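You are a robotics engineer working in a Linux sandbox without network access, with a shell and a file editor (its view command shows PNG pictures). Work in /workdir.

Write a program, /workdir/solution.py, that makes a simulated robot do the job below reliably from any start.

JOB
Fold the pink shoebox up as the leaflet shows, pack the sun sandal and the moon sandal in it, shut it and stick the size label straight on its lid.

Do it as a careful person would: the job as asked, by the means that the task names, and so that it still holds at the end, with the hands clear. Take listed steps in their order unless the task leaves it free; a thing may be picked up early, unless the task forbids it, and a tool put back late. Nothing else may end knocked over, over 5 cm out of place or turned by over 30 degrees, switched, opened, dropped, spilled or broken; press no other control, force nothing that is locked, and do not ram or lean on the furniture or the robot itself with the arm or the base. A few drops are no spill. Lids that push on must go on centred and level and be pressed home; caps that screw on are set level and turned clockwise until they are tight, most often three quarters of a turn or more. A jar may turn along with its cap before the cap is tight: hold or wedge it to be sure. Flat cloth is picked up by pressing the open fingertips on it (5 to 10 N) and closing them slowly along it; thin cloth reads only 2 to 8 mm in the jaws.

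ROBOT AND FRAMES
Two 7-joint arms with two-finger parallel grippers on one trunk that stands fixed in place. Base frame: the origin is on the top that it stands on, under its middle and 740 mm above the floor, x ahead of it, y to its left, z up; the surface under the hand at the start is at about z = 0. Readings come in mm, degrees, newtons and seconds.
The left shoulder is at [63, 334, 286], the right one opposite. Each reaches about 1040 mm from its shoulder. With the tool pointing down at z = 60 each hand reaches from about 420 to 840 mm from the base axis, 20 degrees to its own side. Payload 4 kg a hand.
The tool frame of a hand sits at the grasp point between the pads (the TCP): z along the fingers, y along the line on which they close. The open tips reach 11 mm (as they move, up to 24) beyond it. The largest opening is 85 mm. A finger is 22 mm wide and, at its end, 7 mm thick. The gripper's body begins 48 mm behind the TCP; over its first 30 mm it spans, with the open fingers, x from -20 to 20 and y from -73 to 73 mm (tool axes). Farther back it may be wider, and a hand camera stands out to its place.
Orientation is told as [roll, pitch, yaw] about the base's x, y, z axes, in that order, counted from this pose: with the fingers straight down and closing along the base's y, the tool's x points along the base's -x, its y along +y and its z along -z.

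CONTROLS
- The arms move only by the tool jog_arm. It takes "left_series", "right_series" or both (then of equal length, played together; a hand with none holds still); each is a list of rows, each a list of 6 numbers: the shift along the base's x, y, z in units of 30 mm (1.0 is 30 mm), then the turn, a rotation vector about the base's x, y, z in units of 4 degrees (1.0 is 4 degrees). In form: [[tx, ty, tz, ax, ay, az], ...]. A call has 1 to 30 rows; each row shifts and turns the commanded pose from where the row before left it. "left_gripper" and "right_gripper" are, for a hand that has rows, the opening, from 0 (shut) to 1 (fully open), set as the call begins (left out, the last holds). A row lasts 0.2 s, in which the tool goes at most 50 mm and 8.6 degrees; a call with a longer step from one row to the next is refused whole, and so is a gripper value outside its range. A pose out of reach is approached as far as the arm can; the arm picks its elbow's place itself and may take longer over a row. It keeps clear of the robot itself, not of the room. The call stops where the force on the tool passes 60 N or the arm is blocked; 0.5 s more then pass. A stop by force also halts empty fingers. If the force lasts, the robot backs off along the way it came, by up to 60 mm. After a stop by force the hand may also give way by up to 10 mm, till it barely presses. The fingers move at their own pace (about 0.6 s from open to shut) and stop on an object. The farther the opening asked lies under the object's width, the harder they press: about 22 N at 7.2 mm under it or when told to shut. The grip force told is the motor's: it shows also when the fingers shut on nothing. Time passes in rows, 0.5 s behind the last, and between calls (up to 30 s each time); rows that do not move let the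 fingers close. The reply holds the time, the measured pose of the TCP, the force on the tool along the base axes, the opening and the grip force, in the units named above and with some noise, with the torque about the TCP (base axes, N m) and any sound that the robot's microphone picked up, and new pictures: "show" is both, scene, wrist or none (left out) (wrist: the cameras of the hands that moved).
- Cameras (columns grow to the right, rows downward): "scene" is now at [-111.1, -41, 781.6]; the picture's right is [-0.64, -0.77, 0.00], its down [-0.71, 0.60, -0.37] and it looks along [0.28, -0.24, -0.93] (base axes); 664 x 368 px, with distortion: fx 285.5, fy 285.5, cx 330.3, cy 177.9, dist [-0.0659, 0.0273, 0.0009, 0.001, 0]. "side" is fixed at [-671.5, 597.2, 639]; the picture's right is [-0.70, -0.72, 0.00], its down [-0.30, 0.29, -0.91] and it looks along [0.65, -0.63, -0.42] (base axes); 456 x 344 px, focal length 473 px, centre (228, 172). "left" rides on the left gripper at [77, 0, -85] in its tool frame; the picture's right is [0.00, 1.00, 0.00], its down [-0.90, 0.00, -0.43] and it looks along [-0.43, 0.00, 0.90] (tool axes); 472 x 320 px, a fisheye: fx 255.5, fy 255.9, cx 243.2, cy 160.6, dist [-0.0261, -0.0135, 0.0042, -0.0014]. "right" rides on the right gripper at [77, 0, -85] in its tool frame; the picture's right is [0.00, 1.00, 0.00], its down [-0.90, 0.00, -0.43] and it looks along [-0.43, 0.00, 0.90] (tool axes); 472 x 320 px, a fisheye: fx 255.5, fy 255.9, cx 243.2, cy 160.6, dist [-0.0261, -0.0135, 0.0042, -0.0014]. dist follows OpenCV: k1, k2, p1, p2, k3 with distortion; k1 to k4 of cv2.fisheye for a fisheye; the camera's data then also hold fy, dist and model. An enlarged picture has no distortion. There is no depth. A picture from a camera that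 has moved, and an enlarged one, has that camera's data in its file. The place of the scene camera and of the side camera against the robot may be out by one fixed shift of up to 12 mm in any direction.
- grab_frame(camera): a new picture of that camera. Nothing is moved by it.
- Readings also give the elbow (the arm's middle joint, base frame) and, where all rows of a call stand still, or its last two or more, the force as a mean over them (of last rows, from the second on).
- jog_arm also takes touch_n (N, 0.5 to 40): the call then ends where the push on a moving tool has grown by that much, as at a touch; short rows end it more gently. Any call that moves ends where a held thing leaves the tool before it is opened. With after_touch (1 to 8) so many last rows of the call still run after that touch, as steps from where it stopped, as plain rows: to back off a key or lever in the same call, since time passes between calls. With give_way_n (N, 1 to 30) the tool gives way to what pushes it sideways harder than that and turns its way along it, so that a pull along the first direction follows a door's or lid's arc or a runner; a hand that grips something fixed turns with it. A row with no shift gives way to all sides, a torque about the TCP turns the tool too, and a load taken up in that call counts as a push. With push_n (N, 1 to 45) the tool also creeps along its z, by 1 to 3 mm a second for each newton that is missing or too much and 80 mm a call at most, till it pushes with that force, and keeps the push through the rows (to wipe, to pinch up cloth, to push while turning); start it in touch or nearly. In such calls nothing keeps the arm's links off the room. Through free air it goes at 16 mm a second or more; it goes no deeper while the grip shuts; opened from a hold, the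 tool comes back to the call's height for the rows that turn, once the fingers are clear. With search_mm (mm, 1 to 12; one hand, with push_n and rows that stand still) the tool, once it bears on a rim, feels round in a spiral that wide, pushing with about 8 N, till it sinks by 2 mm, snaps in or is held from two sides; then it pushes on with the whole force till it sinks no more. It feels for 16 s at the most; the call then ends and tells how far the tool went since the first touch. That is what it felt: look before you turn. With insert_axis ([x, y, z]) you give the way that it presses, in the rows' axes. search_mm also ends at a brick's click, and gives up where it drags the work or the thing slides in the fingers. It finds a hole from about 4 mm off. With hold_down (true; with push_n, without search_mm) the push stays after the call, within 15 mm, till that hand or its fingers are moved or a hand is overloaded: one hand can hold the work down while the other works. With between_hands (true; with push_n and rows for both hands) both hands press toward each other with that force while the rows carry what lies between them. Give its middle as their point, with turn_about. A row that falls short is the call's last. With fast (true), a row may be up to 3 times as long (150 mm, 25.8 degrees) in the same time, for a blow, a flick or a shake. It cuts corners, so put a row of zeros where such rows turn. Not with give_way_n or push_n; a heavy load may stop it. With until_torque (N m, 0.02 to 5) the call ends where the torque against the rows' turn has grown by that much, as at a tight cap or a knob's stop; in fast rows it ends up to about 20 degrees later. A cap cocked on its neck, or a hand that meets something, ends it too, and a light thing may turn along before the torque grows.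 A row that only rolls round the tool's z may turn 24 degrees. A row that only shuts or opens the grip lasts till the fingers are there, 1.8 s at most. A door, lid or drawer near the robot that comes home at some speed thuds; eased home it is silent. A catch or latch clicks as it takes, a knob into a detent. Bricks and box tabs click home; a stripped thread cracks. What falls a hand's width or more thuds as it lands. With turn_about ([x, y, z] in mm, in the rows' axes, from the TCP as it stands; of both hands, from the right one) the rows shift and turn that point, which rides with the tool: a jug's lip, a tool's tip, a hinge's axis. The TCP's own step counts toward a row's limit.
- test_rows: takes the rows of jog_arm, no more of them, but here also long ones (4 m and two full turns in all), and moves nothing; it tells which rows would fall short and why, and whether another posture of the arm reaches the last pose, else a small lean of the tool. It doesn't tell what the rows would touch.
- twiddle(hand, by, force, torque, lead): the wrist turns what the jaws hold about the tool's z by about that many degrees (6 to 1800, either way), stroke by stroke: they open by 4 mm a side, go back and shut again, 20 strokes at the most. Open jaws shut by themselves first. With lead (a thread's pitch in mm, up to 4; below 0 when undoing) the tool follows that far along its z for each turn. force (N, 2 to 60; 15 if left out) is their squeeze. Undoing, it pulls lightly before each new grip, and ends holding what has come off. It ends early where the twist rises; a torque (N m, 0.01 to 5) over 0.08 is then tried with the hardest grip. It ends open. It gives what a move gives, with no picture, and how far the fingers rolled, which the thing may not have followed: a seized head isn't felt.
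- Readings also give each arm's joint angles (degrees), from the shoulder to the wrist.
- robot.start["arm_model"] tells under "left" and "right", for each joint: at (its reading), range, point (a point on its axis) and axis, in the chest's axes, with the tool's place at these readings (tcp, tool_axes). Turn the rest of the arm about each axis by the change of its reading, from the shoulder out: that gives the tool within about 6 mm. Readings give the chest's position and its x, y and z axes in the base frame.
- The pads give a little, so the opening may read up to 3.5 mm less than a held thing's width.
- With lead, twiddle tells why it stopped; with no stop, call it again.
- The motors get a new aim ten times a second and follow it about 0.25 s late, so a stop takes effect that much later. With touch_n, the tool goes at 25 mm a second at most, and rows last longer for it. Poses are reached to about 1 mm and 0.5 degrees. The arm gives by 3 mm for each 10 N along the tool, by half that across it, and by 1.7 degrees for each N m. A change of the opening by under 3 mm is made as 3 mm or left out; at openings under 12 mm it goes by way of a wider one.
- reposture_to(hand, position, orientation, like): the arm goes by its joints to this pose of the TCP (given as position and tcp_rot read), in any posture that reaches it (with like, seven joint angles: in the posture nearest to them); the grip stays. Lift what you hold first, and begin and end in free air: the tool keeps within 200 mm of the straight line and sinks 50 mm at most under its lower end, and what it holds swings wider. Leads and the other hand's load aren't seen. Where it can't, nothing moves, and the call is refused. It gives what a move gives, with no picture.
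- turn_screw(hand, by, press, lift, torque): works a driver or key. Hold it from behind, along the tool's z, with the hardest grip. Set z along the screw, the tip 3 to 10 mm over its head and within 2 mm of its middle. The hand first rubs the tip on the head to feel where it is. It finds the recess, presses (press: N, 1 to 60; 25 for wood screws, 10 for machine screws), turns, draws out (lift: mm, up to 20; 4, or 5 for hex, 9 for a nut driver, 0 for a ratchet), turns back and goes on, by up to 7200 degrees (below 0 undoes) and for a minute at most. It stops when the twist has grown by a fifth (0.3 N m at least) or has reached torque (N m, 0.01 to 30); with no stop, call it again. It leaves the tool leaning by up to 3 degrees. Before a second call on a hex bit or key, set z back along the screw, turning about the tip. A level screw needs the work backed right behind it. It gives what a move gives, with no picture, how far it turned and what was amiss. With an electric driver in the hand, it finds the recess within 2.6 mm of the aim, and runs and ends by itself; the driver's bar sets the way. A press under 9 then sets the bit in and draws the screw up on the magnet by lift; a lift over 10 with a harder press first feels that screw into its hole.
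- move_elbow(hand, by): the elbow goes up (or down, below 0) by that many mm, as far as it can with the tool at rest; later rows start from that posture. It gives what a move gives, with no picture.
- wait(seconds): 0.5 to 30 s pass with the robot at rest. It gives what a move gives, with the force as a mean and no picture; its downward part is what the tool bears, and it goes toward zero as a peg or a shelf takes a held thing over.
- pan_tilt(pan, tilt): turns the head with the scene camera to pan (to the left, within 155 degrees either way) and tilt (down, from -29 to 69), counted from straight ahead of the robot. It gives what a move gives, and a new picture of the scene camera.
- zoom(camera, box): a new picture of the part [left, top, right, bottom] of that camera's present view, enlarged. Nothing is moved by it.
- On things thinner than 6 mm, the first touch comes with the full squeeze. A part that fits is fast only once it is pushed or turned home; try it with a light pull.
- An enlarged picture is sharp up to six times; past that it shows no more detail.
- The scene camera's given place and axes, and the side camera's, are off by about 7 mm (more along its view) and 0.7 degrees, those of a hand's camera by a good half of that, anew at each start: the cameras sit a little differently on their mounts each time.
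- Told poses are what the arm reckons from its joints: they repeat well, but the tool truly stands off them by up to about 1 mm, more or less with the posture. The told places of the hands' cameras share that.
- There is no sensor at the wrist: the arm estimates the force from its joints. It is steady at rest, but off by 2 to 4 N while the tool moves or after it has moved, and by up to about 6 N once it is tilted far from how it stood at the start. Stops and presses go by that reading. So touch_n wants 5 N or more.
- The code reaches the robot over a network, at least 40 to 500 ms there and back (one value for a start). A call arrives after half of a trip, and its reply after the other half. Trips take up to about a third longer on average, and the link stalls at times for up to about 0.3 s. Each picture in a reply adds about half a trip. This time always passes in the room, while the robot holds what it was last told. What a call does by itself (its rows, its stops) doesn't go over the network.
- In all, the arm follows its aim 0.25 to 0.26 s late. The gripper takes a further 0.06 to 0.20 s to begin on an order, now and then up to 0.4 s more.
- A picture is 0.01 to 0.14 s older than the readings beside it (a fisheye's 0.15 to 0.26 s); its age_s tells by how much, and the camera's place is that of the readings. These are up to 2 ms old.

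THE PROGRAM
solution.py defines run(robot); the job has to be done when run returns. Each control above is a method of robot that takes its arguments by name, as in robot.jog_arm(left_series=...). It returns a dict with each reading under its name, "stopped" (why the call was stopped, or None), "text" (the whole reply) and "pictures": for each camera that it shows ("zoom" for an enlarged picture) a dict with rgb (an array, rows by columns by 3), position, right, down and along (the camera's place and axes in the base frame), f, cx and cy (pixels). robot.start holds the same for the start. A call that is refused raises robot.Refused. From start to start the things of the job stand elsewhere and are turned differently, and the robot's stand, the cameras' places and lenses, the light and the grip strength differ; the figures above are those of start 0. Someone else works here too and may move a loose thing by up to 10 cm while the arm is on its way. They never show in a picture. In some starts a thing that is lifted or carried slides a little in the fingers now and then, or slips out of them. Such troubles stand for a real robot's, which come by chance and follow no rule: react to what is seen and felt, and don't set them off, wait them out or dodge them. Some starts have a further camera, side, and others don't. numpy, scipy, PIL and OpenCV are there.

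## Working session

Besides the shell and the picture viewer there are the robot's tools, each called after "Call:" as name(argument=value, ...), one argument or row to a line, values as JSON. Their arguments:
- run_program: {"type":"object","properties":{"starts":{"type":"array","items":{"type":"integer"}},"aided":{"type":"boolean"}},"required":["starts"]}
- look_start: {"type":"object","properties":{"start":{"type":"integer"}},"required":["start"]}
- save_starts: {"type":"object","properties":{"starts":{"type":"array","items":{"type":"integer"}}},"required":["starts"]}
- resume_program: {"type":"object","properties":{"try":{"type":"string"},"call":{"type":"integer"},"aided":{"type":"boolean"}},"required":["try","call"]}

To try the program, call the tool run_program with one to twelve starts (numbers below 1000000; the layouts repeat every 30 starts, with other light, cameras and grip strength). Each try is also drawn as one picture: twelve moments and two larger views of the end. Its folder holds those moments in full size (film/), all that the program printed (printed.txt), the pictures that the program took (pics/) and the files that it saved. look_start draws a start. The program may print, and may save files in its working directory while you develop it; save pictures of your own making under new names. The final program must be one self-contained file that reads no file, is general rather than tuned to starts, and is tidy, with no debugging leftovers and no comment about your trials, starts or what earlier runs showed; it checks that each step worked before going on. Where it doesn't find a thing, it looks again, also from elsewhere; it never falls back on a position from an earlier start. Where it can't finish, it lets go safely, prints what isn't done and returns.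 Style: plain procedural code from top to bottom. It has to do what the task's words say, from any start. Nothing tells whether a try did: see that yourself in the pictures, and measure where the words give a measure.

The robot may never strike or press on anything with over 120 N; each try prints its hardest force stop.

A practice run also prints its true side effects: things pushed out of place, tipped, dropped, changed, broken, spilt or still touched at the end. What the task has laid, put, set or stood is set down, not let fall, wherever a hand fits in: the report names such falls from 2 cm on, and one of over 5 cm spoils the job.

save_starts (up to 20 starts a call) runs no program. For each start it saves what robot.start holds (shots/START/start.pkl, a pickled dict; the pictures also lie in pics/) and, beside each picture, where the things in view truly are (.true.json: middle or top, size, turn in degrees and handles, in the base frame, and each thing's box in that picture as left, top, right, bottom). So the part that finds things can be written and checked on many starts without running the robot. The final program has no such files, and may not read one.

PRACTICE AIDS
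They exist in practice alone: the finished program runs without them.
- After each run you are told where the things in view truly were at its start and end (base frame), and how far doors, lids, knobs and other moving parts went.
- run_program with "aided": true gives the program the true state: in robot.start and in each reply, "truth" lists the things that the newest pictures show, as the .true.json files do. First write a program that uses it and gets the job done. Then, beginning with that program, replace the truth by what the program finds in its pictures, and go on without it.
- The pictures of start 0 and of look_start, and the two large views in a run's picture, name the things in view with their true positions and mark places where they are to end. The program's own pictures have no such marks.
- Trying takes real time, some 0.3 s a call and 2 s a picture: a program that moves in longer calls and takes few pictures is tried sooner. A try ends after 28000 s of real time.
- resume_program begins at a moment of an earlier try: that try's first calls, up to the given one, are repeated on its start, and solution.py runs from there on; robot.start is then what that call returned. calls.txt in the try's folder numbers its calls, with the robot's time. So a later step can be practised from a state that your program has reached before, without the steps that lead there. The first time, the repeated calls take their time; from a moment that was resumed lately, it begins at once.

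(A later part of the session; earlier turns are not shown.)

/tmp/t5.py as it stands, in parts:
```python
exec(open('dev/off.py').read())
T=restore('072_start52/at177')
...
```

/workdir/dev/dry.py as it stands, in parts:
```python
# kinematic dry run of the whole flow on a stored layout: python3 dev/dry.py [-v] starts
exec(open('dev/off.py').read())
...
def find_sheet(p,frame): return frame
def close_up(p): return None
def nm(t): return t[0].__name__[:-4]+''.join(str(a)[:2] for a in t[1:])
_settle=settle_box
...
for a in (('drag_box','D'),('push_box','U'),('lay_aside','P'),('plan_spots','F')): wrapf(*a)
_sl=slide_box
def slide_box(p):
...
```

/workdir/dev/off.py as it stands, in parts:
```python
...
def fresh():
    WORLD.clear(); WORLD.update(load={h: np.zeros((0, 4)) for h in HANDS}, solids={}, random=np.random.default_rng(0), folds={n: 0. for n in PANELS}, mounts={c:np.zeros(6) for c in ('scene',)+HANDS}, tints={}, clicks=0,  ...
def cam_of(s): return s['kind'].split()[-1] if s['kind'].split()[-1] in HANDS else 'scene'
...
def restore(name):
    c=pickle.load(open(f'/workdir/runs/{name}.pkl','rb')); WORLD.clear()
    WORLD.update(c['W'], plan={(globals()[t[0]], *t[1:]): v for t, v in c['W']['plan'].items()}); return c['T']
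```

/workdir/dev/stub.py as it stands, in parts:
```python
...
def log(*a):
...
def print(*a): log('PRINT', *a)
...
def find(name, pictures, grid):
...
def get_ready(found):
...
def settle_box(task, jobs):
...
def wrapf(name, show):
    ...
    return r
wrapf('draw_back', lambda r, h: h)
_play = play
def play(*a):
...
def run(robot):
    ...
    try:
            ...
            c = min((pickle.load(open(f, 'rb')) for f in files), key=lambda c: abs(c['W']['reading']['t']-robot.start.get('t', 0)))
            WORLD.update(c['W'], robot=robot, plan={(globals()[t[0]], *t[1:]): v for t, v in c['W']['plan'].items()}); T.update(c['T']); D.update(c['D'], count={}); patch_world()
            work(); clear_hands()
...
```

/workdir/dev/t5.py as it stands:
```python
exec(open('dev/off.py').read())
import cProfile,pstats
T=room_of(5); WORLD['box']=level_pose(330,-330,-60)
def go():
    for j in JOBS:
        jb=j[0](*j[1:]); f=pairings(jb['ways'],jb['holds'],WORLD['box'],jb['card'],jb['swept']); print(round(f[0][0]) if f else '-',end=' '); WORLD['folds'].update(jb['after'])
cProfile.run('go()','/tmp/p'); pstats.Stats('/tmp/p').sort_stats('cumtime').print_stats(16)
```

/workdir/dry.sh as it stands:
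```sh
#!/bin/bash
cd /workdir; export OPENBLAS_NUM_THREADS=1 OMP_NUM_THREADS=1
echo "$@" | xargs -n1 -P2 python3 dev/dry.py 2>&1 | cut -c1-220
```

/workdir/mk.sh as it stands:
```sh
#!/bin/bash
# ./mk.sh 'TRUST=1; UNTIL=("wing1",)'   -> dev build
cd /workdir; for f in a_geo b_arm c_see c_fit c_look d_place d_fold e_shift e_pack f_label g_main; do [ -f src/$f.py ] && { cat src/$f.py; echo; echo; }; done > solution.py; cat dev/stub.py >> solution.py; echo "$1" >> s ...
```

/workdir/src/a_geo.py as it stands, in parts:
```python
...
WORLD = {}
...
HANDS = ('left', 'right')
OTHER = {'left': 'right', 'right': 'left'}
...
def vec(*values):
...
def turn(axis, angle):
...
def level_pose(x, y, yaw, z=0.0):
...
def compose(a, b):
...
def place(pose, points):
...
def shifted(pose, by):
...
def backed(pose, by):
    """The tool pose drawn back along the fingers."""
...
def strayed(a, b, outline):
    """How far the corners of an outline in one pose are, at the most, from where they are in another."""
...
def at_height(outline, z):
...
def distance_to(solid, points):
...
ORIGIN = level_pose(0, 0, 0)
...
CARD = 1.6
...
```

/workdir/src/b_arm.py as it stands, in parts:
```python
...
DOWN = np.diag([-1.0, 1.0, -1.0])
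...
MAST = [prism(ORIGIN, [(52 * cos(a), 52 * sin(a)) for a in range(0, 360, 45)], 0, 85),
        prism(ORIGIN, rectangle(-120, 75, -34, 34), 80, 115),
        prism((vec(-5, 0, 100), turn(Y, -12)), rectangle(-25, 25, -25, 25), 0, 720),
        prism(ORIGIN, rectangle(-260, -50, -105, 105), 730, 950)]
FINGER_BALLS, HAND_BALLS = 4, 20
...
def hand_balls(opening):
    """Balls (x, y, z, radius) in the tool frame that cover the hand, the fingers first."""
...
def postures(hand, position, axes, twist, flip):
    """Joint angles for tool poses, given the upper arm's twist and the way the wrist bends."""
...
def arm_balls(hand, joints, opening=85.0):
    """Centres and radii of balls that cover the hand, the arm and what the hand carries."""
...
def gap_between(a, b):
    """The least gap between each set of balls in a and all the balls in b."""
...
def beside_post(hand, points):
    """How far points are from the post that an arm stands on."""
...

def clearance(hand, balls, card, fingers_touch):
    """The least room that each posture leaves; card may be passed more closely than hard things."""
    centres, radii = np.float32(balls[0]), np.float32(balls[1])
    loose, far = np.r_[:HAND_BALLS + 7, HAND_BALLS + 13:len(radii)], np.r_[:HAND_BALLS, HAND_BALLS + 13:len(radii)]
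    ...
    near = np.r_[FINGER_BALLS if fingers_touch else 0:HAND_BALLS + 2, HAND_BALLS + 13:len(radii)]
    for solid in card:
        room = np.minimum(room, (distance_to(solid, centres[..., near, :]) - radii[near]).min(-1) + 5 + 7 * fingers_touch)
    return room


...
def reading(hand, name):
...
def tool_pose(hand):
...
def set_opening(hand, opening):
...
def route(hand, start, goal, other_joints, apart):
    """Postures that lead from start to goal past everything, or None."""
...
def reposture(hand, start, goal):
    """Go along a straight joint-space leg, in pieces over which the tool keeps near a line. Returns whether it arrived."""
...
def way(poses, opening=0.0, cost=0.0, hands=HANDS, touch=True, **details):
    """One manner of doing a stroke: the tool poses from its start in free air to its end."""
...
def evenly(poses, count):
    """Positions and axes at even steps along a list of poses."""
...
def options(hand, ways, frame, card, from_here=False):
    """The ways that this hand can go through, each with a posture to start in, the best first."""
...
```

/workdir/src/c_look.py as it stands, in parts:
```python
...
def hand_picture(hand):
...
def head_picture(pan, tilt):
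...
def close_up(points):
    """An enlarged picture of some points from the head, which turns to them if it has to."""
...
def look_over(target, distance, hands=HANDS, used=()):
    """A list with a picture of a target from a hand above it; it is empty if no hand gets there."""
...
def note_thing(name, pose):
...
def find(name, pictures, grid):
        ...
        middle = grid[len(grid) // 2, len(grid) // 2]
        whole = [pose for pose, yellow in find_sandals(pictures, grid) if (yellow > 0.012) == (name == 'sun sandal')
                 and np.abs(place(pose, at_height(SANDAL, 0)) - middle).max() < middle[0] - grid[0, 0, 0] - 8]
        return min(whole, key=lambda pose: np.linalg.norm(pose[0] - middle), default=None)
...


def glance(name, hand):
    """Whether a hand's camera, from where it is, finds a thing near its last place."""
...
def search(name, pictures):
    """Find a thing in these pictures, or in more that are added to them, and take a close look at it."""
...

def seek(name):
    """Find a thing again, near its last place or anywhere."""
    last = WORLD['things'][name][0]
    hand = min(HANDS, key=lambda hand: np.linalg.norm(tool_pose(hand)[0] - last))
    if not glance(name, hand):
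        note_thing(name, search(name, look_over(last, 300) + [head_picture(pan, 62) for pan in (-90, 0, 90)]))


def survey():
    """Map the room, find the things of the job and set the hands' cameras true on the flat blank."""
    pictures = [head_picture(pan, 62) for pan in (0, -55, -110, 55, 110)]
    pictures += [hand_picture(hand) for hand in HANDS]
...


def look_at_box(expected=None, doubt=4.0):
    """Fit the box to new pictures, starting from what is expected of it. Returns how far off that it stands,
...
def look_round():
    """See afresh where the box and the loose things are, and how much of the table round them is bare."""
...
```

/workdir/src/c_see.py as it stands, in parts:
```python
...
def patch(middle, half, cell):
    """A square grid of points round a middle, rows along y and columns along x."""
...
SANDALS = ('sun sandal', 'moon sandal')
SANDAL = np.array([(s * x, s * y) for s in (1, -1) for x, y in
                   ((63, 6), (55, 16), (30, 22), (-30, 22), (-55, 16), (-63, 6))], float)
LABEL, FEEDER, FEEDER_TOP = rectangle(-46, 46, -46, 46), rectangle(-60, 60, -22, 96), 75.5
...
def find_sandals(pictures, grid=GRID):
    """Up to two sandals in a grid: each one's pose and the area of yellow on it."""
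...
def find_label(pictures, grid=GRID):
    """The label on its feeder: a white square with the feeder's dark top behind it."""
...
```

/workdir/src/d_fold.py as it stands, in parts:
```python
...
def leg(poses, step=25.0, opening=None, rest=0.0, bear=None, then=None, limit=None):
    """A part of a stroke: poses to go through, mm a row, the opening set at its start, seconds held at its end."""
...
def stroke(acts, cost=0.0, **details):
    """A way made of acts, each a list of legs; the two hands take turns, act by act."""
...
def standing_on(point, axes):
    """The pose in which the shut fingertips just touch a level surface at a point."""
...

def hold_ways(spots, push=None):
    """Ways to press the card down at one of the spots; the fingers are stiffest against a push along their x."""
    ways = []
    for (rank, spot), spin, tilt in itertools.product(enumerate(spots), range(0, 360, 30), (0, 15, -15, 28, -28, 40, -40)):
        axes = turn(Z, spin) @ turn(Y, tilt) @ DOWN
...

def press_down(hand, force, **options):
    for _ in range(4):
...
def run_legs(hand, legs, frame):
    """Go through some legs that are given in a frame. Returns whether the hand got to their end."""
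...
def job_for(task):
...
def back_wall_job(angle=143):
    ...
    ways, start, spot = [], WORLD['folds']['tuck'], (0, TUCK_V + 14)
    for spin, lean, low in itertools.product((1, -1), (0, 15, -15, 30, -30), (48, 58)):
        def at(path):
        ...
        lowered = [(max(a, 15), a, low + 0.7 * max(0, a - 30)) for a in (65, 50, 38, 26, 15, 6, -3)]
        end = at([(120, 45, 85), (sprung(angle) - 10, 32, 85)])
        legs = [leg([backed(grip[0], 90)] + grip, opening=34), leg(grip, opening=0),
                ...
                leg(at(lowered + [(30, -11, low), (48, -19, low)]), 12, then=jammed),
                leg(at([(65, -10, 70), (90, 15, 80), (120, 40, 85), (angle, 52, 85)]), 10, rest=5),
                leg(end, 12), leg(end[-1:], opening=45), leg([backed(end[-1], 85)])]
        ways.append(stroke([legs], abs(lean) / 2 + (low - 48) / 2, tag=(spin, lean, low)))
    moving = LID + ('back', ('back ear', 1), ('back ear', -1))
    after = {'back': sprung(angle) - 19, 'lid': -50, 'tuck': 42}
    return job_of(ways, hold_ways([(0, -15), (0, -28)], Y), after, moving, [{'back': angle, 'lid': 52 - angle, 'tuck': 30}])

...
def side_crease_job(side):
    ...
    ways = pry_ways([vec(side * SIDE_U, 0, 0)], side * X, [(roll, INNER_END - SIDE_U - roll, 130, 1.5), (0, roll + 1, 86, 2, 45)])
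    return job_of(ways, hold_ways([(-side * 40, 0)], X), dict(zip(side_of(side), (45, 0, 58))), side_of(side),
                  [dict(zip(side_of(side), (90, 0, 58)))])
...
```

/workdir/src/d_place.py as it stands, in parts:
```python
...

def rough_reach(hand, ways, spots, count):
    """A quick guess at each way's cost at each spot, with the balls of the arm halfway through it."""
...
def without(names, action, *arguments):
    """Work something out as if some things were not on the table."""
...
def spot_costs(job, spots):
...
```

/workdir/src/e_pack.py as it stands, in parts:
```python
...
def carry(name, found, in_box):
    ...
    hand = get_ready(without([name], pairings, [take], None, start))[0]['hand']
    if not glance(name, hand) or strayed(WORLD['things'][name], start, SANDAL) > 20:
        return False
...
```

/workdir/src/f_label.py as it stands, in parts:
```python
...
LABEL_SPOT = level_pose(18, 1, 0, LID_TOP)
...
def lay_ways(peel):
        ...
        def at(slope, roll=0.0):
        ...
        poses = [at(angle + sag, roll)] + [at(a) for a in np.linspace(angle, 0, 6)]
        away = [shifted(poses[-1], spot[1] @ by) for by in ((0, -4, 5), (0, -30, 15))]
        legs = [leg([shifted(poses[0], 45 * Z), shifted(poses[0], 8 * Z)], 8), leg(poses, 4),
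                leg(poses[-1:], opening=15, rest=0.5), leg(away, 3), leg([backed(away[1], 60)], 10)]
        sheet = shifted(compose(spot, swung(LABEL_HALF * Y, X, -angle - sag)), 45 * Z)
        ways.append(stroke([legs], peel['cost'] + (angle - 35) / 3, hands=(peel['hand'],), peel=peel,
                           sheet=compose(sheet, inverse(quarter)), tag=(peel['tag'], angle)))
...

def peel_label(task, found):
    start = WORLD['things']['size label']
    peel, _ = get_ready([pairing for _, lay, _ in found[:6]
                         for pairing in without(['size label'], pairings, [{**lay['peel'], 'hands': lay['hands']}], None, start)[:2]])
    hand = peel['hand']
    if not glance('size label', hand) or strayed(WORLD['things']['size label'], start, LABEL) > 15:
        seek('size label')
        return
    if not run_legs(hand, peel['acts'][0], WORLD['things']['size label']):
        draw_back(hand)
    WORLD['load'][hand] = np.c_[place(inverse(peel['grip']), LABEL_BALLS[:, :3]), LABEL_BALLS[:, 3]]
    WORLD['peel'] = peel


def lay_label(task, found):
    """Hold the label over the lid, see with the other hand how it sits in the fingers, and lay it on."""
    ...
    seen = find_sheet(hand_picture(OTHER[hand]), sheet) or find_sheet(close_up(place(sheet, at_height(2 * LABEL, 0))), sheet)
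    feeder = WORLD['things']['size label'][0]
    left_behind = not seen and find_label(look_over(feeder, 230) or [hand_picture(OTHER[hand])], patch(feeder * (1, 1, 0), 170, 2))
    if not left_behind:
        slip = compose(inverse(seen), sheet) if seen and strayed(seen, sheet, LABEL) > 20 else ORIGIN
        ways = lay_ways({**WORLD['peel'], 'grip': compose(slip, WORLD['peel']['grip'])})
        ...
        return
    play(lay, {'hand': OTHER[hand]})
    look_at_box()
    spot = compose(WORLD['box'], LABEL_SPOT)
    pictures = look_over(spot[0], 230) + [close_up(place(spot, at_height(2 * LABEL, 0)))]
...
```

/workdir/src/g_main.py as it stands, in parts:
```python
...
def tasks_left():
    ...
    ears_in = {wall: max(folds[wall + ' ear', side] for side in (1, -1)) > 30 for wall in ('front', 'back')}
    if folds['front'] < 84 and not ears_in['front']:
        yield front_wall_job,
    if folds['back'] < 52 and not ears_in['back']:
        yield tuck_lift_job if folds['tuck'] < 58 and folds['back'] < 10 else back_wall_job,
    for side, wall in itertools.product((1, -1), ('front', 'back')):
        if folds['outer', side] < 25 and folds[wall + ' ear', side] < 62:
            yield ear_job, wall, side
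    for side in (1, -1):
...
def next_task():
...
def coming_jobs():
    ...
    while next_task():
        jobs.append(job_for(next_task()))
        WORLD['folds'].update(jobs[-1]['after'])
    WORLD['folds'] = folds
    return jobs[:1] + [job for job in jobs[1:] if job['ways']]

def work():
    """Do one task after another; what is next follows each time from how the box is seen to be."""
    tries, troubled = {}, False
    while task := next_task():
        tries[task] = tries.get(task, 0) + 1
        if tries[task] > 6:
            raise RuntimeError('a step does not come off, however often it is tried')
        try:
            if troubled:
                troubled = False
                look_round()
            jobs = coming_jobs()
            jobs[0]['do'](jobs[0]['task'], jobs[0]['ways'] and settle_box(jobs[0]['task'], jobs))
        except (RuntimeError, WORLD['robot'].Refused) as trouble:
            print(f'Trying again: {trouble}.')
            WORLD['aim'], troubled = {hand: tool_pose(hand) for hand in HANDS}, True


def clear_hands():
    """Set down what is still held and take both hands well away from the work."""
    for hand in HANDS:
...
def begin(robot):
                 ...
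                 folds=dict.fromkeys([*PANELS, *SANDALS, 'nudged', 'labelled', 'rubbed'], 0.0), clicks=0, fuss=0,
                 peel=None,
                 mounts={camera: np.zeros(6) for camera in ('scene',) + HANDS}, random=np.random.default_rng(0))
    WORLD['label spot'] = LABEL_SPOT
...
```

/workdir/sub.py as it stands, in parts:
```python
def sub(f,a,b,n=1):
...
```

```bash
cd /workdir && cat > /tmp/p.py <<'EOF'
exec(open('sub.py').read())
sub('f_label',"""        away = [shifted(poses[-1], spot[1] @ by) for by in ((0, -4, 5), (0, -30, 15))]
        legs = [leg([shifted(poses[0], 45 * Z), shifted(poses[0], 8 * Z)], 8), leg(poses, 4),
                leg(poses[-1:], opening=15, rest=0.5), leg(away, 3), leg([backed(away[1], 60)], 10)]
""","""        away = shifted(poses[-1], spot[1] @ (0, -30, 12))
        acts = [[leg([shifted(poses[0], 45 * Z), shifted(poses[0], 8 * Z)], 8), leg(poses, 4)],
                [leg(poses[-1:], opening=20, rest=0.5), leg([away], 3), leg([backed(away, 60)], 10)]]
""")
sub('f_label',"ways.append(stroke([legs], peel['cost'] + (angle - 35) / 3","ways.append(stroke(acts, peel['cost'] + (angle - 35) / 3")
between('f_label','def peel_label','    if not run_legs(hand, peel','''def peel_label(task, found):
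    """Measure the label from above, see from the hand that it is still there, and peel it off."""
    planned = WORLD['things']['size label']
    seek('size label')
    start = WORLD['things']['size label']
    if strayed(planned, start, LABEL) > 15:
        return
    peel, _ = get_ready([pairing for _, lay, _ in found[:6]
                         for pairing in without(['size label'], pairings, [{**lay['peel'], 'hands': lay['hands']}], None, start)[:2]])
    hand = peel['hand']
    if glance('size label', hand) and strayed(WORLD['things']['size label'], start, LABEL) > 16:
        return
    note_thing('size label', start)
''')
sub('f_label',"if not run_legs(hand, peel['acts'][0], WORLD['things']['size label']):","if not run_legs(hand, peel['acts'][0], start):")
sub('f_label','''def lay_label(task, found):''','''def label_holder(lay):
    """Bring the free hand over the laid label, if it can get there while the other keeps still. Returns its way."""
    hand, side, still = OTHER[lay['hand']], lay['peel']['side'], reading(lay['hand'], 'joint angles')
    holds = hold_ways([place(LABEL_SPOT, (-side * x, y, 0)) for x, y in ((25, 25), (0, 30), (30, 0))])
    busy = arm_balls(lay['hand'], np.linspace(still, lay['last'], 3), 20)
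    for hold in [w for w in options(hand, holds, WORLD['box'], []) if gap_between(w['balls'], busy).min() > 20][:12:3]:
        now = reading(hand, 'joint angles')
        stops = route(hand, now, hold['joints'], still, 0)
        if stops is not None and all(reposture(hand, a, b) for a, b in zip([now] + stops, stops)):
            return hold
    return {'hand': hand}


def lay_label(task, found):''')
sub('f_label',"""    feeder = WORLD['things']['size label'][0]
    left_behind = not seen and find_label(look_over(feeder, 230) or [hand_picture(OTHER[hand])], patch(feeder * (1, 1, 0), 170, 2))
""","""    feeder = WORLD['things']['size label']
    left_behind = not seen and find_label(look_over(feeder[0], 230) or [close_up(place(feeder, at_height(3 * LABEL, 0)))],
                                          patch(feeder[0] * (1, 1, 0), 170, 2))
""")
sub('f_label',"""    play(lay, {'hand': OTHER[hand]})
    look_at_box()
""","""    run_legs(hand, lay['acts'][0], WORLD['box'])
    play({**lay, 'acts': lay['acts'][1:]}, label_holder(lay))
    look_at_box({'lid': 90, 'tuck': 90})
""")
# seek: always from above
between('c_look','def seek(name):','def survey','''def seek(name):
    """Find a thing again, from above its last place or anywhere."""
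    last = WORLD['things'][name][0]
    pictures = look_over(last, 230)
    pose = pictures and find(name, pictures, patch(last * (1, 1, 0), 170, 2))
    if not pose or np.linalg.norm(pose[0] - last) > 40:
        pose = search(name, pictures + [head_picture(pan, 62) for pan in (-90, 0, 90)])
    note_thing(name, pose)


''')
sub('c_look',"""        whole = [pose for pose, yellow in find_sandals(pictures, grid) if (yellow > 0.012) == (name == 'sun sandal')
                 and np.abs""","""        last = WORLD['things'][name][0] if name in WORLD['things'] else np.inf
        whole = [pose for pose, yellow in find_sandals(pictures, grid)
                 if ((yellow > 0.012) == (name == 'sun sandal') or np.linalg.norm(pose[0] - last) < 15)
                 and np.abs""")
sub('e_pack',"""    if not glance(name, hand) or strayed(WORLD['things'][name], start, SANDAL) > 20:""","""    set_opening(hand, 85)
    if not glance(name, hand) or strayed(WORLD['things'][name], start, SANDAL) > 20:""")
sub('d_fold',"hold_ways([(0, -15), (0, -28)], Y)","hold_ways([(0, -21), (0, -15), (0, -9), (0, -27)], Y)")
sub('b_arm',"+ 5 + 7 * fingers_touch)","+ WORLD['leeway'] + 7 * fingers_touch)")
between('g_main','def work():','def clear_hands','''def work():
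    """Do one task after another; what is next follows each time from how the box is seen to be."""
    tries, troubles = {}, 0
    while task := next_task():
        tries[task] = tries.get(task, 0) + 1
        if tries[task] > 8:
            raise RuntimeError('a step does not come off, however often it is tried')
        try:
            WORLD['leeway'] = min(5 + 2 * troubles, 10)
            if troubles:
                look_round()
            jobs = coming_jobs()
            jobs[0]['do'](jobs[0]['task'], jobs[0]['ways'] and settle_box(jobs[0]['task'], jobs))
            troubles = 0
        except (RuntimeError, WORLD['robot'].Refused) as trouble:
            print(f'Trying again: {trouble}.')
            WORLD['aim'], troubles = {hand: tool_pose(hand) for hand in HANDS}, troubles + 1


''')
sub('g_main',"                 peel=None,\n","                 peel=None, leeway=5,\n")
sub('dev/off.py',"poster=[], things={})","poster=[], things={}, leeway=5)")
sub('dev/off.py',"WORLD.update(c['W'], plan","WORLD.update({'leeway':5,**c['W']}, plan")
sub('dev/stub.py',"WORLD.update(c['W'], robot","WORLD.update({'leeway':5,**c['W']}, robot")
EOF
python3 /tmp/p.py; python3 /tmp/t5.py | head -6
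```

```text
96 [141.3, 193.5, -146.8] left 78 78 0 494 [((1, 0, 58), 18, 31)]
96 [141.3, 193.5, -146.8] right 32 32 0 991 [((-1, 0, 58), 13, 31)]
96 [281.3, 393.5, -316.8] left 20 20 14 1022 [((1, 0, 58), 10, 36), (((0, -9), 90, -15), 36, 11), (((0, -9), 90, -15), 37, 11)]
96 [281.3, 393.5, -316.8] right 0 0 20 745 [(((0, -9), 90, -15), 36, 11), (((0, -9), 270, 15), 38, 11)]
96 [141.3, 73.5, -36.8] left 3 3 8 745 [((1, 0, 58), 24, 21), (((0, -15), 120, 0), 48, 8), (((0, -15), 120, 0), 52, 8)]
96 [141.3, 73.5, -36.8] right 0 0 6 1011 [(((0, -15), 120, 0), 47, 8), (((0, -15), 120, 0), 48, 8)]
```

```bash
cd /workdir && cat > /tmp/t6.py <<'EOF'
exec(open('dev/off.py').read())
T=restore('072_start52/at177')
WORLD['box']=ORIGIN; job=job_for((back_wall_job,))
B=hand_balls(0)
for v in (-9,-15,-21,-27):
  for spin in (90,270):
    for tilt in (0,8,-8,15,-15,28,-28):
        pose=standing_on(vec(0,v,CARD+3),turn(Z,spin)@turn(Y,tilt)@DOWN)
        d=np.array([[distance_to(s,place(backed(pose,b),B[:,:3]))-B[:,3] for s in job['swept']] for b in (0,15,30,45,60,90)])
        i=np.unravel_index(d.argmin(),d.shape)
        if d.min()>-3: print(v,spin,tilt,'wrist v',round(-pose[1][1,2],2),round(float(d.min()),1),[int(k) for k in i],len(job['swept']))
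w=job['ways'][0]; print([(p[0].round(),p[1][:,2].round(2)) for p in w['poses'][-8:]])
EOF
python3 /tmp/t6.py; grep -A2 "== back_wall" runs/06[2-8]*/log.txt runs/072*/log.txt | grep ready | cut -c1-160
```

```text
-9 90 0 wrist v -0.0 -0.8 [0, 5, 2] 11
-9 90 -8 wrist v -0.14 4.7 [0, 5, 2] 11
-9 90 -15 wrist v -0.26 7.7 [0, 0, 4] 11
-9 270 8 wrist v -0.14 1.0 [0, 5, 15] 11
-9 270 15 wrist v -0.26 7.7 [0, 0, 4] 11
-15 90 0 wrist v -0.0 5.1 [0, 5, 2] 11
-15 90 8 wrist v 0.14 -2.2 [0, 5, 14] 11
-15 90 -8 wrist v -0.14 9.7 [0, 0, 4] 11
-15 90 -15 wrist v -0.26 1.8 [0, 0, 4] 11
-15 270 8 wrist v -0.14 5.7 [0, 5, 15] 11
-15 270 15 wrist v -0.26 1.8 [0, 0, 4] 11
-21 90 0 wrist v -0.0 11.1 [0, 5, 2] 11
-21 90 8 wrist v 0.14 2.6 [0, 5, 14] 11
-21 90 -8 wrist v -0.14 3.8 [0, 0, 4] 11
-21 270 8 wrist v -0.14 3.8 [0, 0, 4] 11
-27 90 0 wrist v -0.0 6.8 [0, 0, 4] 11
-27 90 8 wrist v 0.14 7.3 [0, 5, 14] 11
-27 90 -8 wrist v -0.14 -2.1 [0, 0, 4] 11
-27 270 8 wrist v -0.14 -2.1 [0, 0, 4] 11
[(array([  0., 218.,  78.]), array([ 0. , -0.3, -0.9])), (array([  0., 180., 137.]), array([ 0. , -0.2, -1. ])), (array([  0., 119., 173.]), array([ 0. , -0.1, -1. ])), (array([  0.,  81., 173.]), array([ 0. , -0.1, -1. ])), (array([  0., 113., 181.]), array([ 0. , -0.1, -1. ])), (array([  0., 179., 167.]), array([ 0. , -0.1, -1. ])), (array([  0., 179., 167.]), array([ 0. , -0.1, -1. ])), (array([  0., 186., 252.]), array([ 0. , -0.1, -1. ]))]
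runs/062_start32/log.txt-  ready 12 [('l', 3, 51, (1, 0, 30)), ('r', 25, 17, ((0, -15), 90, -15))]
runs/062_start69/log.txt-  ready 6 [('l', 9, 49, 1), ('r', 12, 0, None)]
runs/063_start69/log.txt-  ready 6 [('l', 9, 49, 1), ('r', 12, 0, None)]
runs/064_start69/log.txt-  ready 6 [('l', 9, 49, 1), ('r', 12, 0, None)]
runs/065_start69/log.txt-  ready 6 [('l', 9, 49, 1), ('r', 12, 0, None)]
runs/066_start69/log.txt-  ready 6 [('l', 9, 49, 1), ('r', 12, 0, None)]
runs/067_start36/log.txt-  ready 16 [('l', 29, 27, (1, 15, 58)), ('r', 47, 8, ((0, -28), 150, -15))]
runs/067_start36/log.txt-  ready 22 [('l', 32, 49, (-1, 0, 58)), ('r', 36, 8, ((0, -15), 120, -15))]
runs/067_start49/log.txt-  ready 45 [('l', 8, 49, (-1, 0, 58)), ('r', 28, 14, ((0, -15), 90, -15))]
runs/072_start79/log.txt-  ready 51 [('l', 8, 45, (-1, 0, 58)), ('r', 33, 9, ((0, -15), 90, -15))]
```

```bash
cd /workdir && cat > /tmp/p.py <<'EOF'
exec(open('sub.py').read())
sub('g_main',"""    if folds['front'] < 84 and not ears_in['front']:
        yield front_wall_job,
    if folds['back'] < 52 and not ears_in['back']:
        yield tuck_lift_job if folds['tuck'] < 58 and folds['back'] < 10 else back_wall_job,
""","""    if folds['back'] < 52 and not ears_in['back']:
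        yield tuck_lift_job if folds['tuck'] < 58 and folds['back'] < 10 else back_wall_job,
    if folds['front'] < 84 and not ears_in['front']:
        yield front_wall_job,
""")
sub('dev/dry.py',"def close_up(p): return None","def close_up(p): return None\ndef look_round(): pass")
EOF
python3 /tmp/p.py; time ./dry.sh 22 4 16 7 6 9 1 0
```

```text
4 ok F P P D D 46 F S 33 F D D D D D D D 117 F S 22 11 F S S S S S 14 16 39 F S 52 40 37 F S 35 9 41 43 32 F S 7 17 6 53 F 80 4 t1148 cpu123
22 ok F P P D D 36 F S 45 F D D D D 137 F S 19 14 F S 61 F S 36 F S 58 F S S 86 F S 62 55 42 10 27 F S 34 29 F S 6 31 8 F 80 F 112 5 t1155 cpu141
16 ok F P P D D 25 39 F D 110 13 12 F S 17 17 42 61 34 49 47 11 29 36 17 F S 10 19 10 48 F 96 1 t924 cpu65
7 ok F P P D D D D D 30 24 F D D 90 35 28 35 F S 13 31 50 F S 41 48 53 14 45 F S 33 30 F S 8 25 7 F 88 F 134 5 t1064 cpu104
6 ok F P P D D 29 32 F D 95 F S 21 15 13 12 50 46 38 44 F S 35 10 28 9 32 37 44 11 F 17 20 1 t994 cpu79
9 ok F P P D D D 34 37 F 89 F S 11 20 12 12 28 14 29 30 F S 32 11 37 8 14 10 12 7 F 21 20 5 t907 cpu85
1 ok F P D D 27 34 F D D D 95 29 50 F S 52 11 54 50 46 48 59 11 39 11 16 F S 5 12 12 10 11 13 t929 cpu77
0 ok F P P D D 43 F S 39 F D D! F D D D 111 F S 38 9 44 14 39 F 68 35 30 F S 42 13 38 32 29 31 31 7 F 44 F 72 0 t1028 cpu127
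real	7m47.810s
user	13m19.740s
sys	0m15.141s
```

```bash
cd /workdir && cat > /tmp/p.py <<'EOF'
exec(open('sub.py').read())
sub('g_main',"""    if folds['back'] < 52 and not ears_in['back']:
        yield tuck_lift_job if folds['tuck'] < 58 and folds['back'] < 10 else back_wall_job,
    if folds['front'] < 84 and not ears_in['front']:
        yield front_wall_job,
""","""    if folds['front'] < 84 and not ears_in['front']:
        yield front_wall_job,
    if folds['back'] < 52 and not ears_in['back']:
        yield tuck_lift_job if folds['tuck'] < 58 and folds['back'] < 10 else back_wall_job,
""")
sub('d_fold',"for spin, lean, low in itertools.product((1, -1), (0, 15, -15, 30, -30), (48, 58)):","for spin, lean, low, high in itertools.product((1, -1), (0, 15, -15, 30, -30), (48, 58), (85, 73)):")
sub('d_fold',"end = at([(120, 45, 85), (sprung","end = at([(120, 45, high), (sprung")
sub('d_fold',"(120, 40, 85), (angle, 52, 85)]","(120, 40, high), (angle, 52, high)]")
sub('d_fold',"abs(lean) / 2 + (low - 48) / 2, tag=(spin, lean, low))","(abs(lean) + low - 48 + 85 - high) / 2, tag=(spin, lean, low, high))")
sub('d_fold',"hold_ways([(0, -21), (0, -15), (0, -9), (0, -27)], Y)","hold_ways([(0, -15), (0, -10), (0, -21)], Y, (0, 8, -8, 15, -15, 24, -24))")
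sub('d_fold',"def hold_ways(spots, push=None):","def hold_ways(spots, push=None, tilts=(0, 15, -15, 28, -28, 40, -40)):")
sub('d_fold',"range(0, 360, 30), (0, 15, -15, 28, -28, 40, -40)):","range(0, 360, 30), tilts):")
EOF
python3 /tmp/p.py
cat > /tmp/t5.py <<'EOF'
exec(open('dev/off.py').read())
T=restore('072_start52/at177')
job=job_for((back_wall_job,))
near,far,_=without(SANDALS,travels)
s=near[np.isfinite(far)]; s=s[without(SANDALS,room_at,s,job['spread'])>5]
c=spot_costs(job,s); print(np.isfinite(c).sum())
for i in np.argsort(c)[:30:2]:
    if np.isfinite(c[i]):
        f=without(SANDALS,pairings_at,s[i],[job]); print(s[i],round(c[i]),len(f) and (round(f[0][0]),[(w['hand'],w['tag'],round(w['room'])) for w in f[0][1:]]))
EOF
python3 /tmp/t5.py
```

```text
58
[ 121.3  193.5 -136.8] 11 0
[ 141.3  213.5 -146.8] 13 0
[ 301.3  393.5 -316.8] 13 (59, [('left', (1, 0, 58, 73), 34), ('right', ((0, -10), 90, -15), 12)])
[ 141.3  173.5 -146.8] 16 0
[ 321.3  393.5 -316.8] 17 0
[ 141.3  213.5 -136.8] 19 0
[ 161.3  173.5 -146.8] 19 0
[ 121.3  213.5 -136.8] 20 0
[ 141.3  173.5 -136.8] 22 0
[ 161.3  233.5 -146.8] 22 0
[ 161.3  213.5 -156.8] 23 0
[ 321.3  393.5 -306.8] 25 0
[ 101.3  213.5 -136.8] 27 0
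[ 141.3  233.5 -136.8] 27 0
[ 141.3  113.5 -126.8] 29 (87, [('left', (1, 0, 58, 85), 18), ('right', ((0, -10), 90, -15), 12)])
```

```bash
cd /workdir && cat > /tmp/p.py <<'EOF'
exec(open('sub.py').read())
sub('d_place','''def rough_reach(hand''','''def roomy(ways, card):
    """Those of some ways on the box in which the hand keeps off the card, each the dearer the closer it comes."""
    kept = []
    for w in ways:
        balls = hand_balls(w['opening'])[FINGER_BALLS * w['touch']:]
        positions, axes = evenly(w['poses'], min(30, 2 * len(w['poses'])))
        centres = place(WORLD['box'], positions[:, None] + balls[:, :3] @ np.swapaxes(axes, 1, 2))
        room = off_card((centres, balls[:, 3]), card, w['touch']).min()
        kept += [{**w, 'cost': w['cost'] + max(0, 35 - room) / 2}] * bool(room > 8)
    return kept


def rough_reach(hand''')
sub('b_arm','''    for solid in card:
        room = np.minimum(room, (distance_to(solid, centres[..., near, :]) - radii[near]).min(-1) + WORLD['leeway'] + 7 * fingers_touch)
    return room
''','''    return np.minimum(room, off_card((centres[..., near, :], radii[near]), card, fingers_touch))
''')
sub('b_arm','''def clearance(hand, balls, card, fingers_touch):
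    """The least room that each posture leaves; card may be passed more closely than hard things."""
''','''def off_card(balls, card, fingers_touch):
    """The room between each set of balls and some card, which may be passed more closely than hard things."""
    gaps = np.full(balls[0].shape[:-1], np.inf, np.float32)
    for solid in card:
        gaps = np.minimum(gaps, distance_to(solid, balls[0]))
    return (gaps - balls[1]).min(-1) + WORLD['leeway'] + 7 * fingers_touch


def clearance(hand, balls, card, fingers_touch):
    """The least room that each posture leaves."""
''')
sub('g_main','''        jobs.append(job_for(next_task()))
        WORLD['folds'].update(jobs[-1]['after'])
''','''        job = job_for(next_task())
        jobs.append({**job, 'ways': roomy(job['ways'], job['card']), 'holds': roomy(job['holds'] or [], job['swept'])})
        WORLD['folds'].update(job['after'])
''')
EOF
python3 /tmp/p.py; sed -i 's/job=job_for((back_wall_job,))/t=time.time(); jobs=coming_jobs(); job=jobs[0]; print(time.time()-t,[(j["task"][0].__name__[:6],len(j["ways"]),len(j["holds"])) for j in jobs])/' /tmp/t5.py; python3 /tmp/t5.py
```

```text
2.2258141040802 [('back_w', 40, 15), ('ear_jo', 10, 111), ('ear_jo', 10, 109), ('ear_jo', 10, 74), ('ear_jo', 10, 72), ('side_c', 10, 19), ('side_r', 33, 7), ('side_c', 8, 9), ('side_r', 24, 79), ('pack_j', 20, 0), ('nudge_', 10, 0), ('pack_j', 12, 0), ('wing_j', 12, 84), ('wing_j', 12, 84), ('raise_', 20, 0), ('tuck_i', 30, 25), ('press_', 40, 0), ('label_', 15, 0), ('rub_jo', 40, 0)]
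46
[ 141.3  173.5 -136.8] 26 0
[ 141.3  173.5 -146.8] 30 0
[ 301.3  373.5 -316.8] 33 (55, [('left', (1, 0, 58, 73), 36), ('right', ((0, -10), 90, -15), 12)])
[ 141.3  193.5 -136.8] 35 0
[ 281.3  393.5 -316.8] 36 (56, [('left', (1, 0, 58, 73), 35), ('right', ((0, -10), 90, -15), 12)])
[ 161.3  193.5 -156.8] 38 0
[ 161.3  213.5 -156.8] 42 0
[ 161.3  193.5 -146.8] 44 0
[ 161.3  233.5 -156.8] 45 0
[ 161.3  173.5 -156.8] 46 0
[ 141.3  213.5 -146.8] 48 0
[ 161.3  213.5 -146.8] 50 0
[ 161.3  233.5 -146.8] 56 0
[ 141.3  233.5 -136.8] 56 0
[ 141.3  233.5 -156.8] 58 0
```

```bash
cd /workdir && cat > /tmp/t6.py <<'EOF'
exec(open('dev/off.py').read())
T=restore('072_start52/at177')
for spot in ([141.3,173.5,-136.8],[161.3,213.5,-156.8]):
    WORLD['box']=level_pose(*spot); job=job_for((back_wall_job,))
    for w in roomy(job['holds'],job['swept']):
        pose=compose(WORLD['box'],w['poses'][1]); h='right'
        j=postures(h,pose[0],pose[1],0,1); c,r=arm_balls(h,j,0)
        d={k:(distance_to(s,c[:27])-r[:27]) for k,s in [*WORLD['solids'].items(),*enumerate(MAST)]}; d['post']=beside_post('left',c[:27])-r[:27]-8
        k=min(d,key=lambda k:d[k].min())
        print(spot,w['tag'],round(w['cost']),j.round(),k,round(d[k].min()),d[k].argmin())
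EOF
python3 /tmp/t6.py | cut -c1-170
```

```text
[141.3, 173.5, -136.8] ((0, -15), 60, 0) 19 [82. 47.  0. 91.  0. 42. 21.] post -3 15
[141.3, 173.5, -136.8] ((0, -15), 90, 0) 12 [82. 47.  0. 91.  0. 42. 51.] post 0 15
[141.3, 173.5, -136.8] ((0, -15), 90, -8) 11 [86. 50.  0. 84.  7. 52. 42.] post -18 10
[141.3, 173.5, -136.8] ((0, -15), 120, 0) 19 [82. 47.  0. 91.  0. 42. 81.] post 12 10
[141.3, 173.5, -136.8] ((0, -15), 270, 8) 11 [  86.   50.    0.   84.    7.   52. -138.] post 5 19
[141.3, 173.5, -136.8] ((0, -10), 90, -8) 16 [86. 50.  0. 85.  8. 51. 43.] post -13 10
[141.3, 173.5, -136.8] ((0, -10), 90, -15) 16 [88. 53.  0. 78. 12. 60. 38.] post -32 10
[141.3, 173.5, -136.8] ((0, -10), 270, 8) 16 [  86.   50.    0.   85.    8.   51. -137.] post 9 19
[141.3, 173.5, -136.8] ((0, -10), 270, 15) 16 [  88.   53.    0.   78.   12.   60. -142.] post -26 19
[141.3, 173.5, -136.8] ((0, -21), 60, 8) 26 [81. 44.  0. 99. -6. 29. 28.] post 8 15
[141.3, 173.5, -136.8] ((0, -21), 90, 0) 15 [83. 48.  0. 90.  0. 43. 51.] post -5 15
[141.3, 173.5, -136.8] ((0, -21), 90, 8) 19 [ 78.  45.   0.  96. -12.  35.  64.] post 11 15
[141.3, 173.5, -136.8] ((0, -21), 90, -8) 19 [86. 51.  0. 83.  7. 52. 42.] post -24 10
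[141.3, 173.5, -136.8] ((0, -21), 120, 8) 26 [ 78.  47.   0.  91. -12.  42.  95.] post 21 10
[141.3, 173.5, -136.8] ((0, -21), 270, 8) 19 [  86.   51.    0.   83.    7.   52. -138.] post 0 19
[161.3, 213.5, -156.8] ((0, -15), 60, 0) 19 [80. 52.  0. 80.  0. 48.  3.] post -8 11
[161.3, 213.5, -156.8] ((0, -15), 90, 0) 12 [80. 52.  0. 80.  0. 48. 33.] post -18 15
[161.3, 213.5, -156.8] ((0, -15), 90, -8) 11 [83. 56.  0. 70.  5. 61. 28.] post -40 11
[161.3, 213.5, -156.8] ((0, -15), 120, 0) 19 [80. 52.  0. 80.  0. 48. 63.] post -26 15
[161.3, 213.5, -156.8] ((0, -15), 270, 8) 11 [  83.   56.    0.   70.    5.   61. -152.] post -14 19
[161.3, 213.5, -156.8] ((0, -10), 90, -8) 16 [82. 56.  0. 71.  5. 61. 28.] post -35 11
[161.3, 213.5, -156.8] ((0, -10), 90, -15) 16 [84. 61.  0. 61.  8. 72. 26.] post -53 11
[161.3, 213.5, -156.8] ((0, -10), 270, 8) 16 [  82.   56.    0.   71.    5.   61. -152.] post -10 19
[161.3, 213.5, -156.8] ((0, -10), 270, 15) 16 [  84.   61.    0.   61.    8.   72. -154.] post -42 19
[161.3, 213.5, -156.8] ((0, -21), 60, 8) 26 [80. 48.  0. 90. -1. 35.  3.] post 0 11
[161.3, 213.5, -156.8] ((0, -21), 90, 0) 15 [81. 52.  0. 79.  0. 49. 33.] post -22 15
[161.3, 213.5, -156.8] ((0, -21), 90, 8) 19 [78. 49.  0. 88. -8. 37. 41.] post -9 15
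[161.3, 213.5, -156.8] ((0, -21), 90, -8) 19 [83. 57.  0. 68.  5. 62. 28.] post -45 11
[161.3, 213.5, -156.8] ((0, -21), 120, 8) 26 [ 76.  50.   0.  84. -11.  43.  74.] post -15 15
[161.3, 213.5, -156.8] ((0, -21), 270, 8) 19 [  83.   57.    0.   68.    5.   62. -152.] post -18 19
```

```bash
cd /workdir && cat > /tmp/p.py <<'EOF'
exec(open('sub.py').read())
between('d_fold','def hold_ways','def press_down','''def hold_ways(spots, push=None, tilts=(0, 15, -15, 28, -28, 40, -40)):
    """Ways to press the card down at one of the spots; the fingers are stiffest against a push along their x."""
    ways, stances = [], [*itertools.product(range(0, 360, 30), tilts, [0]),
                         *itertools.product(range(0, 360, 90), tilts[:3], (15, -15, 28, -28))]
    for (rank, spot), (spin, tilt, lean) in itertools.product(enumerate(spots), stances):
        axes = turn(Z, spin) @ turn(Y, tilt) @ turn(X, lean) @ DOWN
        pose = standing_on(vec(*spot, CARD)[:3], axes)
        askew = 0 if push is None else abs(axes[:, 1] @ push)
        acts = [[leg([backed(pose, 90), shifted(pose, 3 * Z)], opening=0, then=hold_down)],
                [leg([], then=partial(let_up, by=35)), leg([shifted(pose, 28 * Z), backed(shifted(pose, 28 * Z), 75)])]]
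        ways.append(stroke(acts, 3 * rank + abs(tilt) / 8 + abs(lean) / 3 + 12 * askew, touch=len(spot) > 2, tag=(spot, spin, tilt, lean)))
    return ways


''')
sub('d_fold',"hold_ways([(0, -15), (0, -10), (0, -21)], Y, (0, 8, -8, 15, -15, 24, -24))","hold_ways([(0, -15), (0, -21), (0, -10)], Y, (0, 8, -8, 15, -15))")
EOF
python3 /tmp/p.py; python3 /tmp/t5.py
```

```text
2.4054431915283203 [('back_w', 40, 37), ('ear_jo', 10, 173), ('ear_jo', 10, 173), ('ear_jo', 10, 122), ('ear_jo', 10, 122), ('side_c', 10, 23), ('side_r', 33, 7), ('side_c', 8, 9), ('side_r', 24, 127), ('pack_j', 20, 0), ('nudge_', 10, 0), ('pack_j', 12, 0), ('wing_j', 12, 84), ('wing_j', 12, 84), ('raise_', 20, 0), ('tuck_i', 30, 25), ('press_', 40, 0), ('label_', 15, 0), ('rub_jo', 40, 0)]
58
[ 141.3  193.5 -146.8] 17 0
[ 141.3  173.5 -136.8] 23 (85, [('left', (1, 0, 58, 85), 45), ('right', ((0, -10), 90, -8, 15), 9)])
[ 301.3  393.5 -316.8] 24 (46, [('left', (1, 0, 58, 85), 35), ('right', ((0, -15), 90, -8, -28), 12)])
[ 321.3  373.5 -316.8] 26 (45, [('left', (1, 0, 58, 85), 36), ('right', ((0, -15), 90, -8, -28), 12)])
[ 281.3  393.5 -316.8] 27 (46, [('left', (1, 0, 58, 85), 36), ('right', ((0, -15), 90, -8, -28), 12)])
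[ 301.3  373.5 -316.8] 27 (46, [('left', (1, 0, 58, 85), 37), ('right', ((0, -15), 90, -8, -28), 12)])
[ 101.3  193.5 -136.8] 27 0
[141.3  93.5 -36.8] 29 (62, [('left', (1, 0, 58, 85), 20), ('right', ((0, -15), 90, -8, 28), 12)])
[ 161.3  213.5 -146.8] 30 0
[ 321.3  393.5 -306.8] 33 (50, [('left', (1, 0, 58, 85), 47), ('right', ((0, -15), 90, -8, -28), 12)])
[ 161.3  193.5 -156.8] 35 0
[ 321.3  453.5 -286.8] 37 (54, [('left', (1, -15, 58, 85), 47), ('right', ((0, -21), 90, 0, -28), 13)])
[ 141.3  113.5 -126.8] 39 (90, [('left', (1, 0, 58, 73), 17), ('right', ((0, -15), 90, -8, 0), 15)])
[ 341.3  413.5 -296.8] 39 (62, [('left', (1, -15, 58, 85), 26), ('right', ((0, -21), 90, 0, -28), 13)])
[ 161.3  233.5 -146.8] 41 0
```

```bash
cd /workdir && cat > /tmp/t6.py <<'EOF'
exec(open('dev/off.py').read())
def rooms(ways,card): 
    k=roomy([{**w,'cost':0} for w in ways],card); return len(k),[(w['tag'][1:],round(35-2*w['cost'])) for w in sorted(k,key=lambda w:w['cost'])[:3]]
for at,side in ((382,1),(471,-1)):
    T=restore(f'072_start79/at{at}'); job=job_for((side_crease_job,side))
    for u in (0,10,20,30,40,50,60): print(side,u,rooms(hold_ways([(-side*u,0)],X),job['swept']))
T=restore('072_start79/at448'); job=job_for((side_roll_job,1)); print([(w['tag'],round(35-2*w['cost'])) for w in roomy([{**w,'cost':0} for w in job['holds']],job['swept'])])
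T=restore('072_start79/at221'); job=job_for((front_wall_job,))
for v in (20,35,50): print(v,rooms(hold_ways([(0,v)],Y),job['swept']))
EOF
python3 /tmp/t6.py | cut -c1-200
```

```text
1 0 (16, [((0, -15, 0), 19), ((180, 15, 0), 19), ((150, 28, 0), 18)])
1 10 (16, [((150, 15, 0), 21), ((330, -15, 0), 21), ((180, 0, 0), 19)])
1 20 (23, [((150, 15, 0), 24), ((330, -15, 0), 24), ((180, 0, 0), 19)])
1 30 (26, [((330, 0, 0), 21), ((30, 0, 0), 21), ((0, -15, 0), 19)])
1 40 (25, [((30, 0, 0), 22), ((330, 0, 0), 21), ((0, 0, 0), 19)])
1 50 (22, [((0, 0, 0), 19), ((30, 0, 0), 13), ((210, 0, 0), 13)])
1 60 (10, [((0, 0, 0), 16), ((30, 15, 0), 14), ((330, 15, 0), 14)])
-1 0 (10, [((0, 15, 0), 16), ((180, -15, 0), 16), ((0, 0, 0), 14)])
-1 10 (10, [((0, 0, 0), 16), ((0, 15, 0), 16), ((180, -15, 0), 16)])
-1 20 (14, [((0, 0, 0), 16), ((0, 15, 0), 16), ((180, -15, 0), 16)])
-1 30 (13, [((210, 0, 0), 20), ((150, 0, 0), 20), ((0, 0, 0), 16)])
-1 40 (9, [((150, 0, 0), 16), ((210, 0, 0), 16), ((180, 0, 0), 16)])
-1 50 (2, [((180, 0, 0), 16), ((0, 0, 0), 11)])
-1 60 (4, [((210, 15, 0), 13), ((150, 15, 0), 12), ((0, 0, 0), 11)])
[((1, 0), 35), ((1, 15), 35), ((1, 30), 35), ((-1, 0), 35), ((-1, 15), 35), ((-1, -15), 30), ((-1, 30), 33)]
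20 (76, [((90, 40, 0), 23), ((270, -40, 0), 23), ((60, 40, 0), 20)])
35 (132, [((90, 40, 0), 35), ((270, -40, 0), 35), ((60, 40, 0), 35)])
50 (132, [((0, 0, 0), 35), ((0, 15, 0), 35), ((0, -15, 0), 35)])
```

```bash
cd /workdir && python3 - <<'EOF'
exec(open('sub.py').read())
sub('d_fold',"hold_ways([(-side * 40, 0)], X)","hold_ways([(-side * 38, 0), (-side * 22, 0)], X)")
sub('dev/dry.py',"def seek(name):\n    note_thing(name,WORLD['things'][name])","def seek(name):\n    if not look_over(WORLD['things'][name][0],230): log('!!! no look over',name)\n    note_thing(name,WORLD['things'][name])")
sub('dev/dry.py',"_sl=slide_box","_lh=label_holder\ndef label_holder(l):\n    r=_lh(l); OUT.append('H' if 'acts' in r else 'H!'); return r\n_sl=slide_box")
sub('dev/stub.py',"wrapf('draw_back'","wrapf('label_holder', lambda r, h: r.get('tag'))\nwrapf('draw_back'")
EOF
time ./dry.sh 22 4 16 7 6 9
```

```text
4 ok F P P D D D 77 37 F S 43 F S 13 11 F S S! D S! D 23 28 F S 56 F 64 F S 44 48 58 9 31 36 12 46 F 36 9 44 52 H 9 t1068 cpu110
22 ok F P P D D D 44 F 31 F P S S 57 46 24 F S 33 F S S 22 F S 51 F S S! D 54 F S 47 50 40 13 48 30 F 18 F S 11 37 12 F 89 F 129 H! 0 t1160 cpu117
16 ok F P P D D D D 36 36 F 69 F S 11 F S 22 38 38 31 F S 51 38 55 57 17 54 58 18 F S 5 16 12 40 46 H 1 t997 cpu100
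7 ok F P P D D D 29 33 47 F S 11 26 27 11 35 18 F S 33 26 F 50 14 F S 40 14 14 F S 24 40 7 45 F 69 H! 3 t960 cpu110
6 ok F P P D D 43 51 47 F S 26 16 10 11 35 49 32 F 38 F 44 14 F S 41 18 55 12 14 11 11 12 H 1 t908 cpu90
9 ok F P P D D D D 30 31 38 53 22 39 F S 14 37 18 36 45 38 18 42 8 F S 13 10 18 8 F 31 38 H 4 t926 cpu80
real	5m15.102s
user	10m8.059s
sys	0m8.840s
```

```bash
cd /workdir && ./mk.sh 'TRUST=2; MOST=5; PATIENCE=900'
```

```text
(no output)
```

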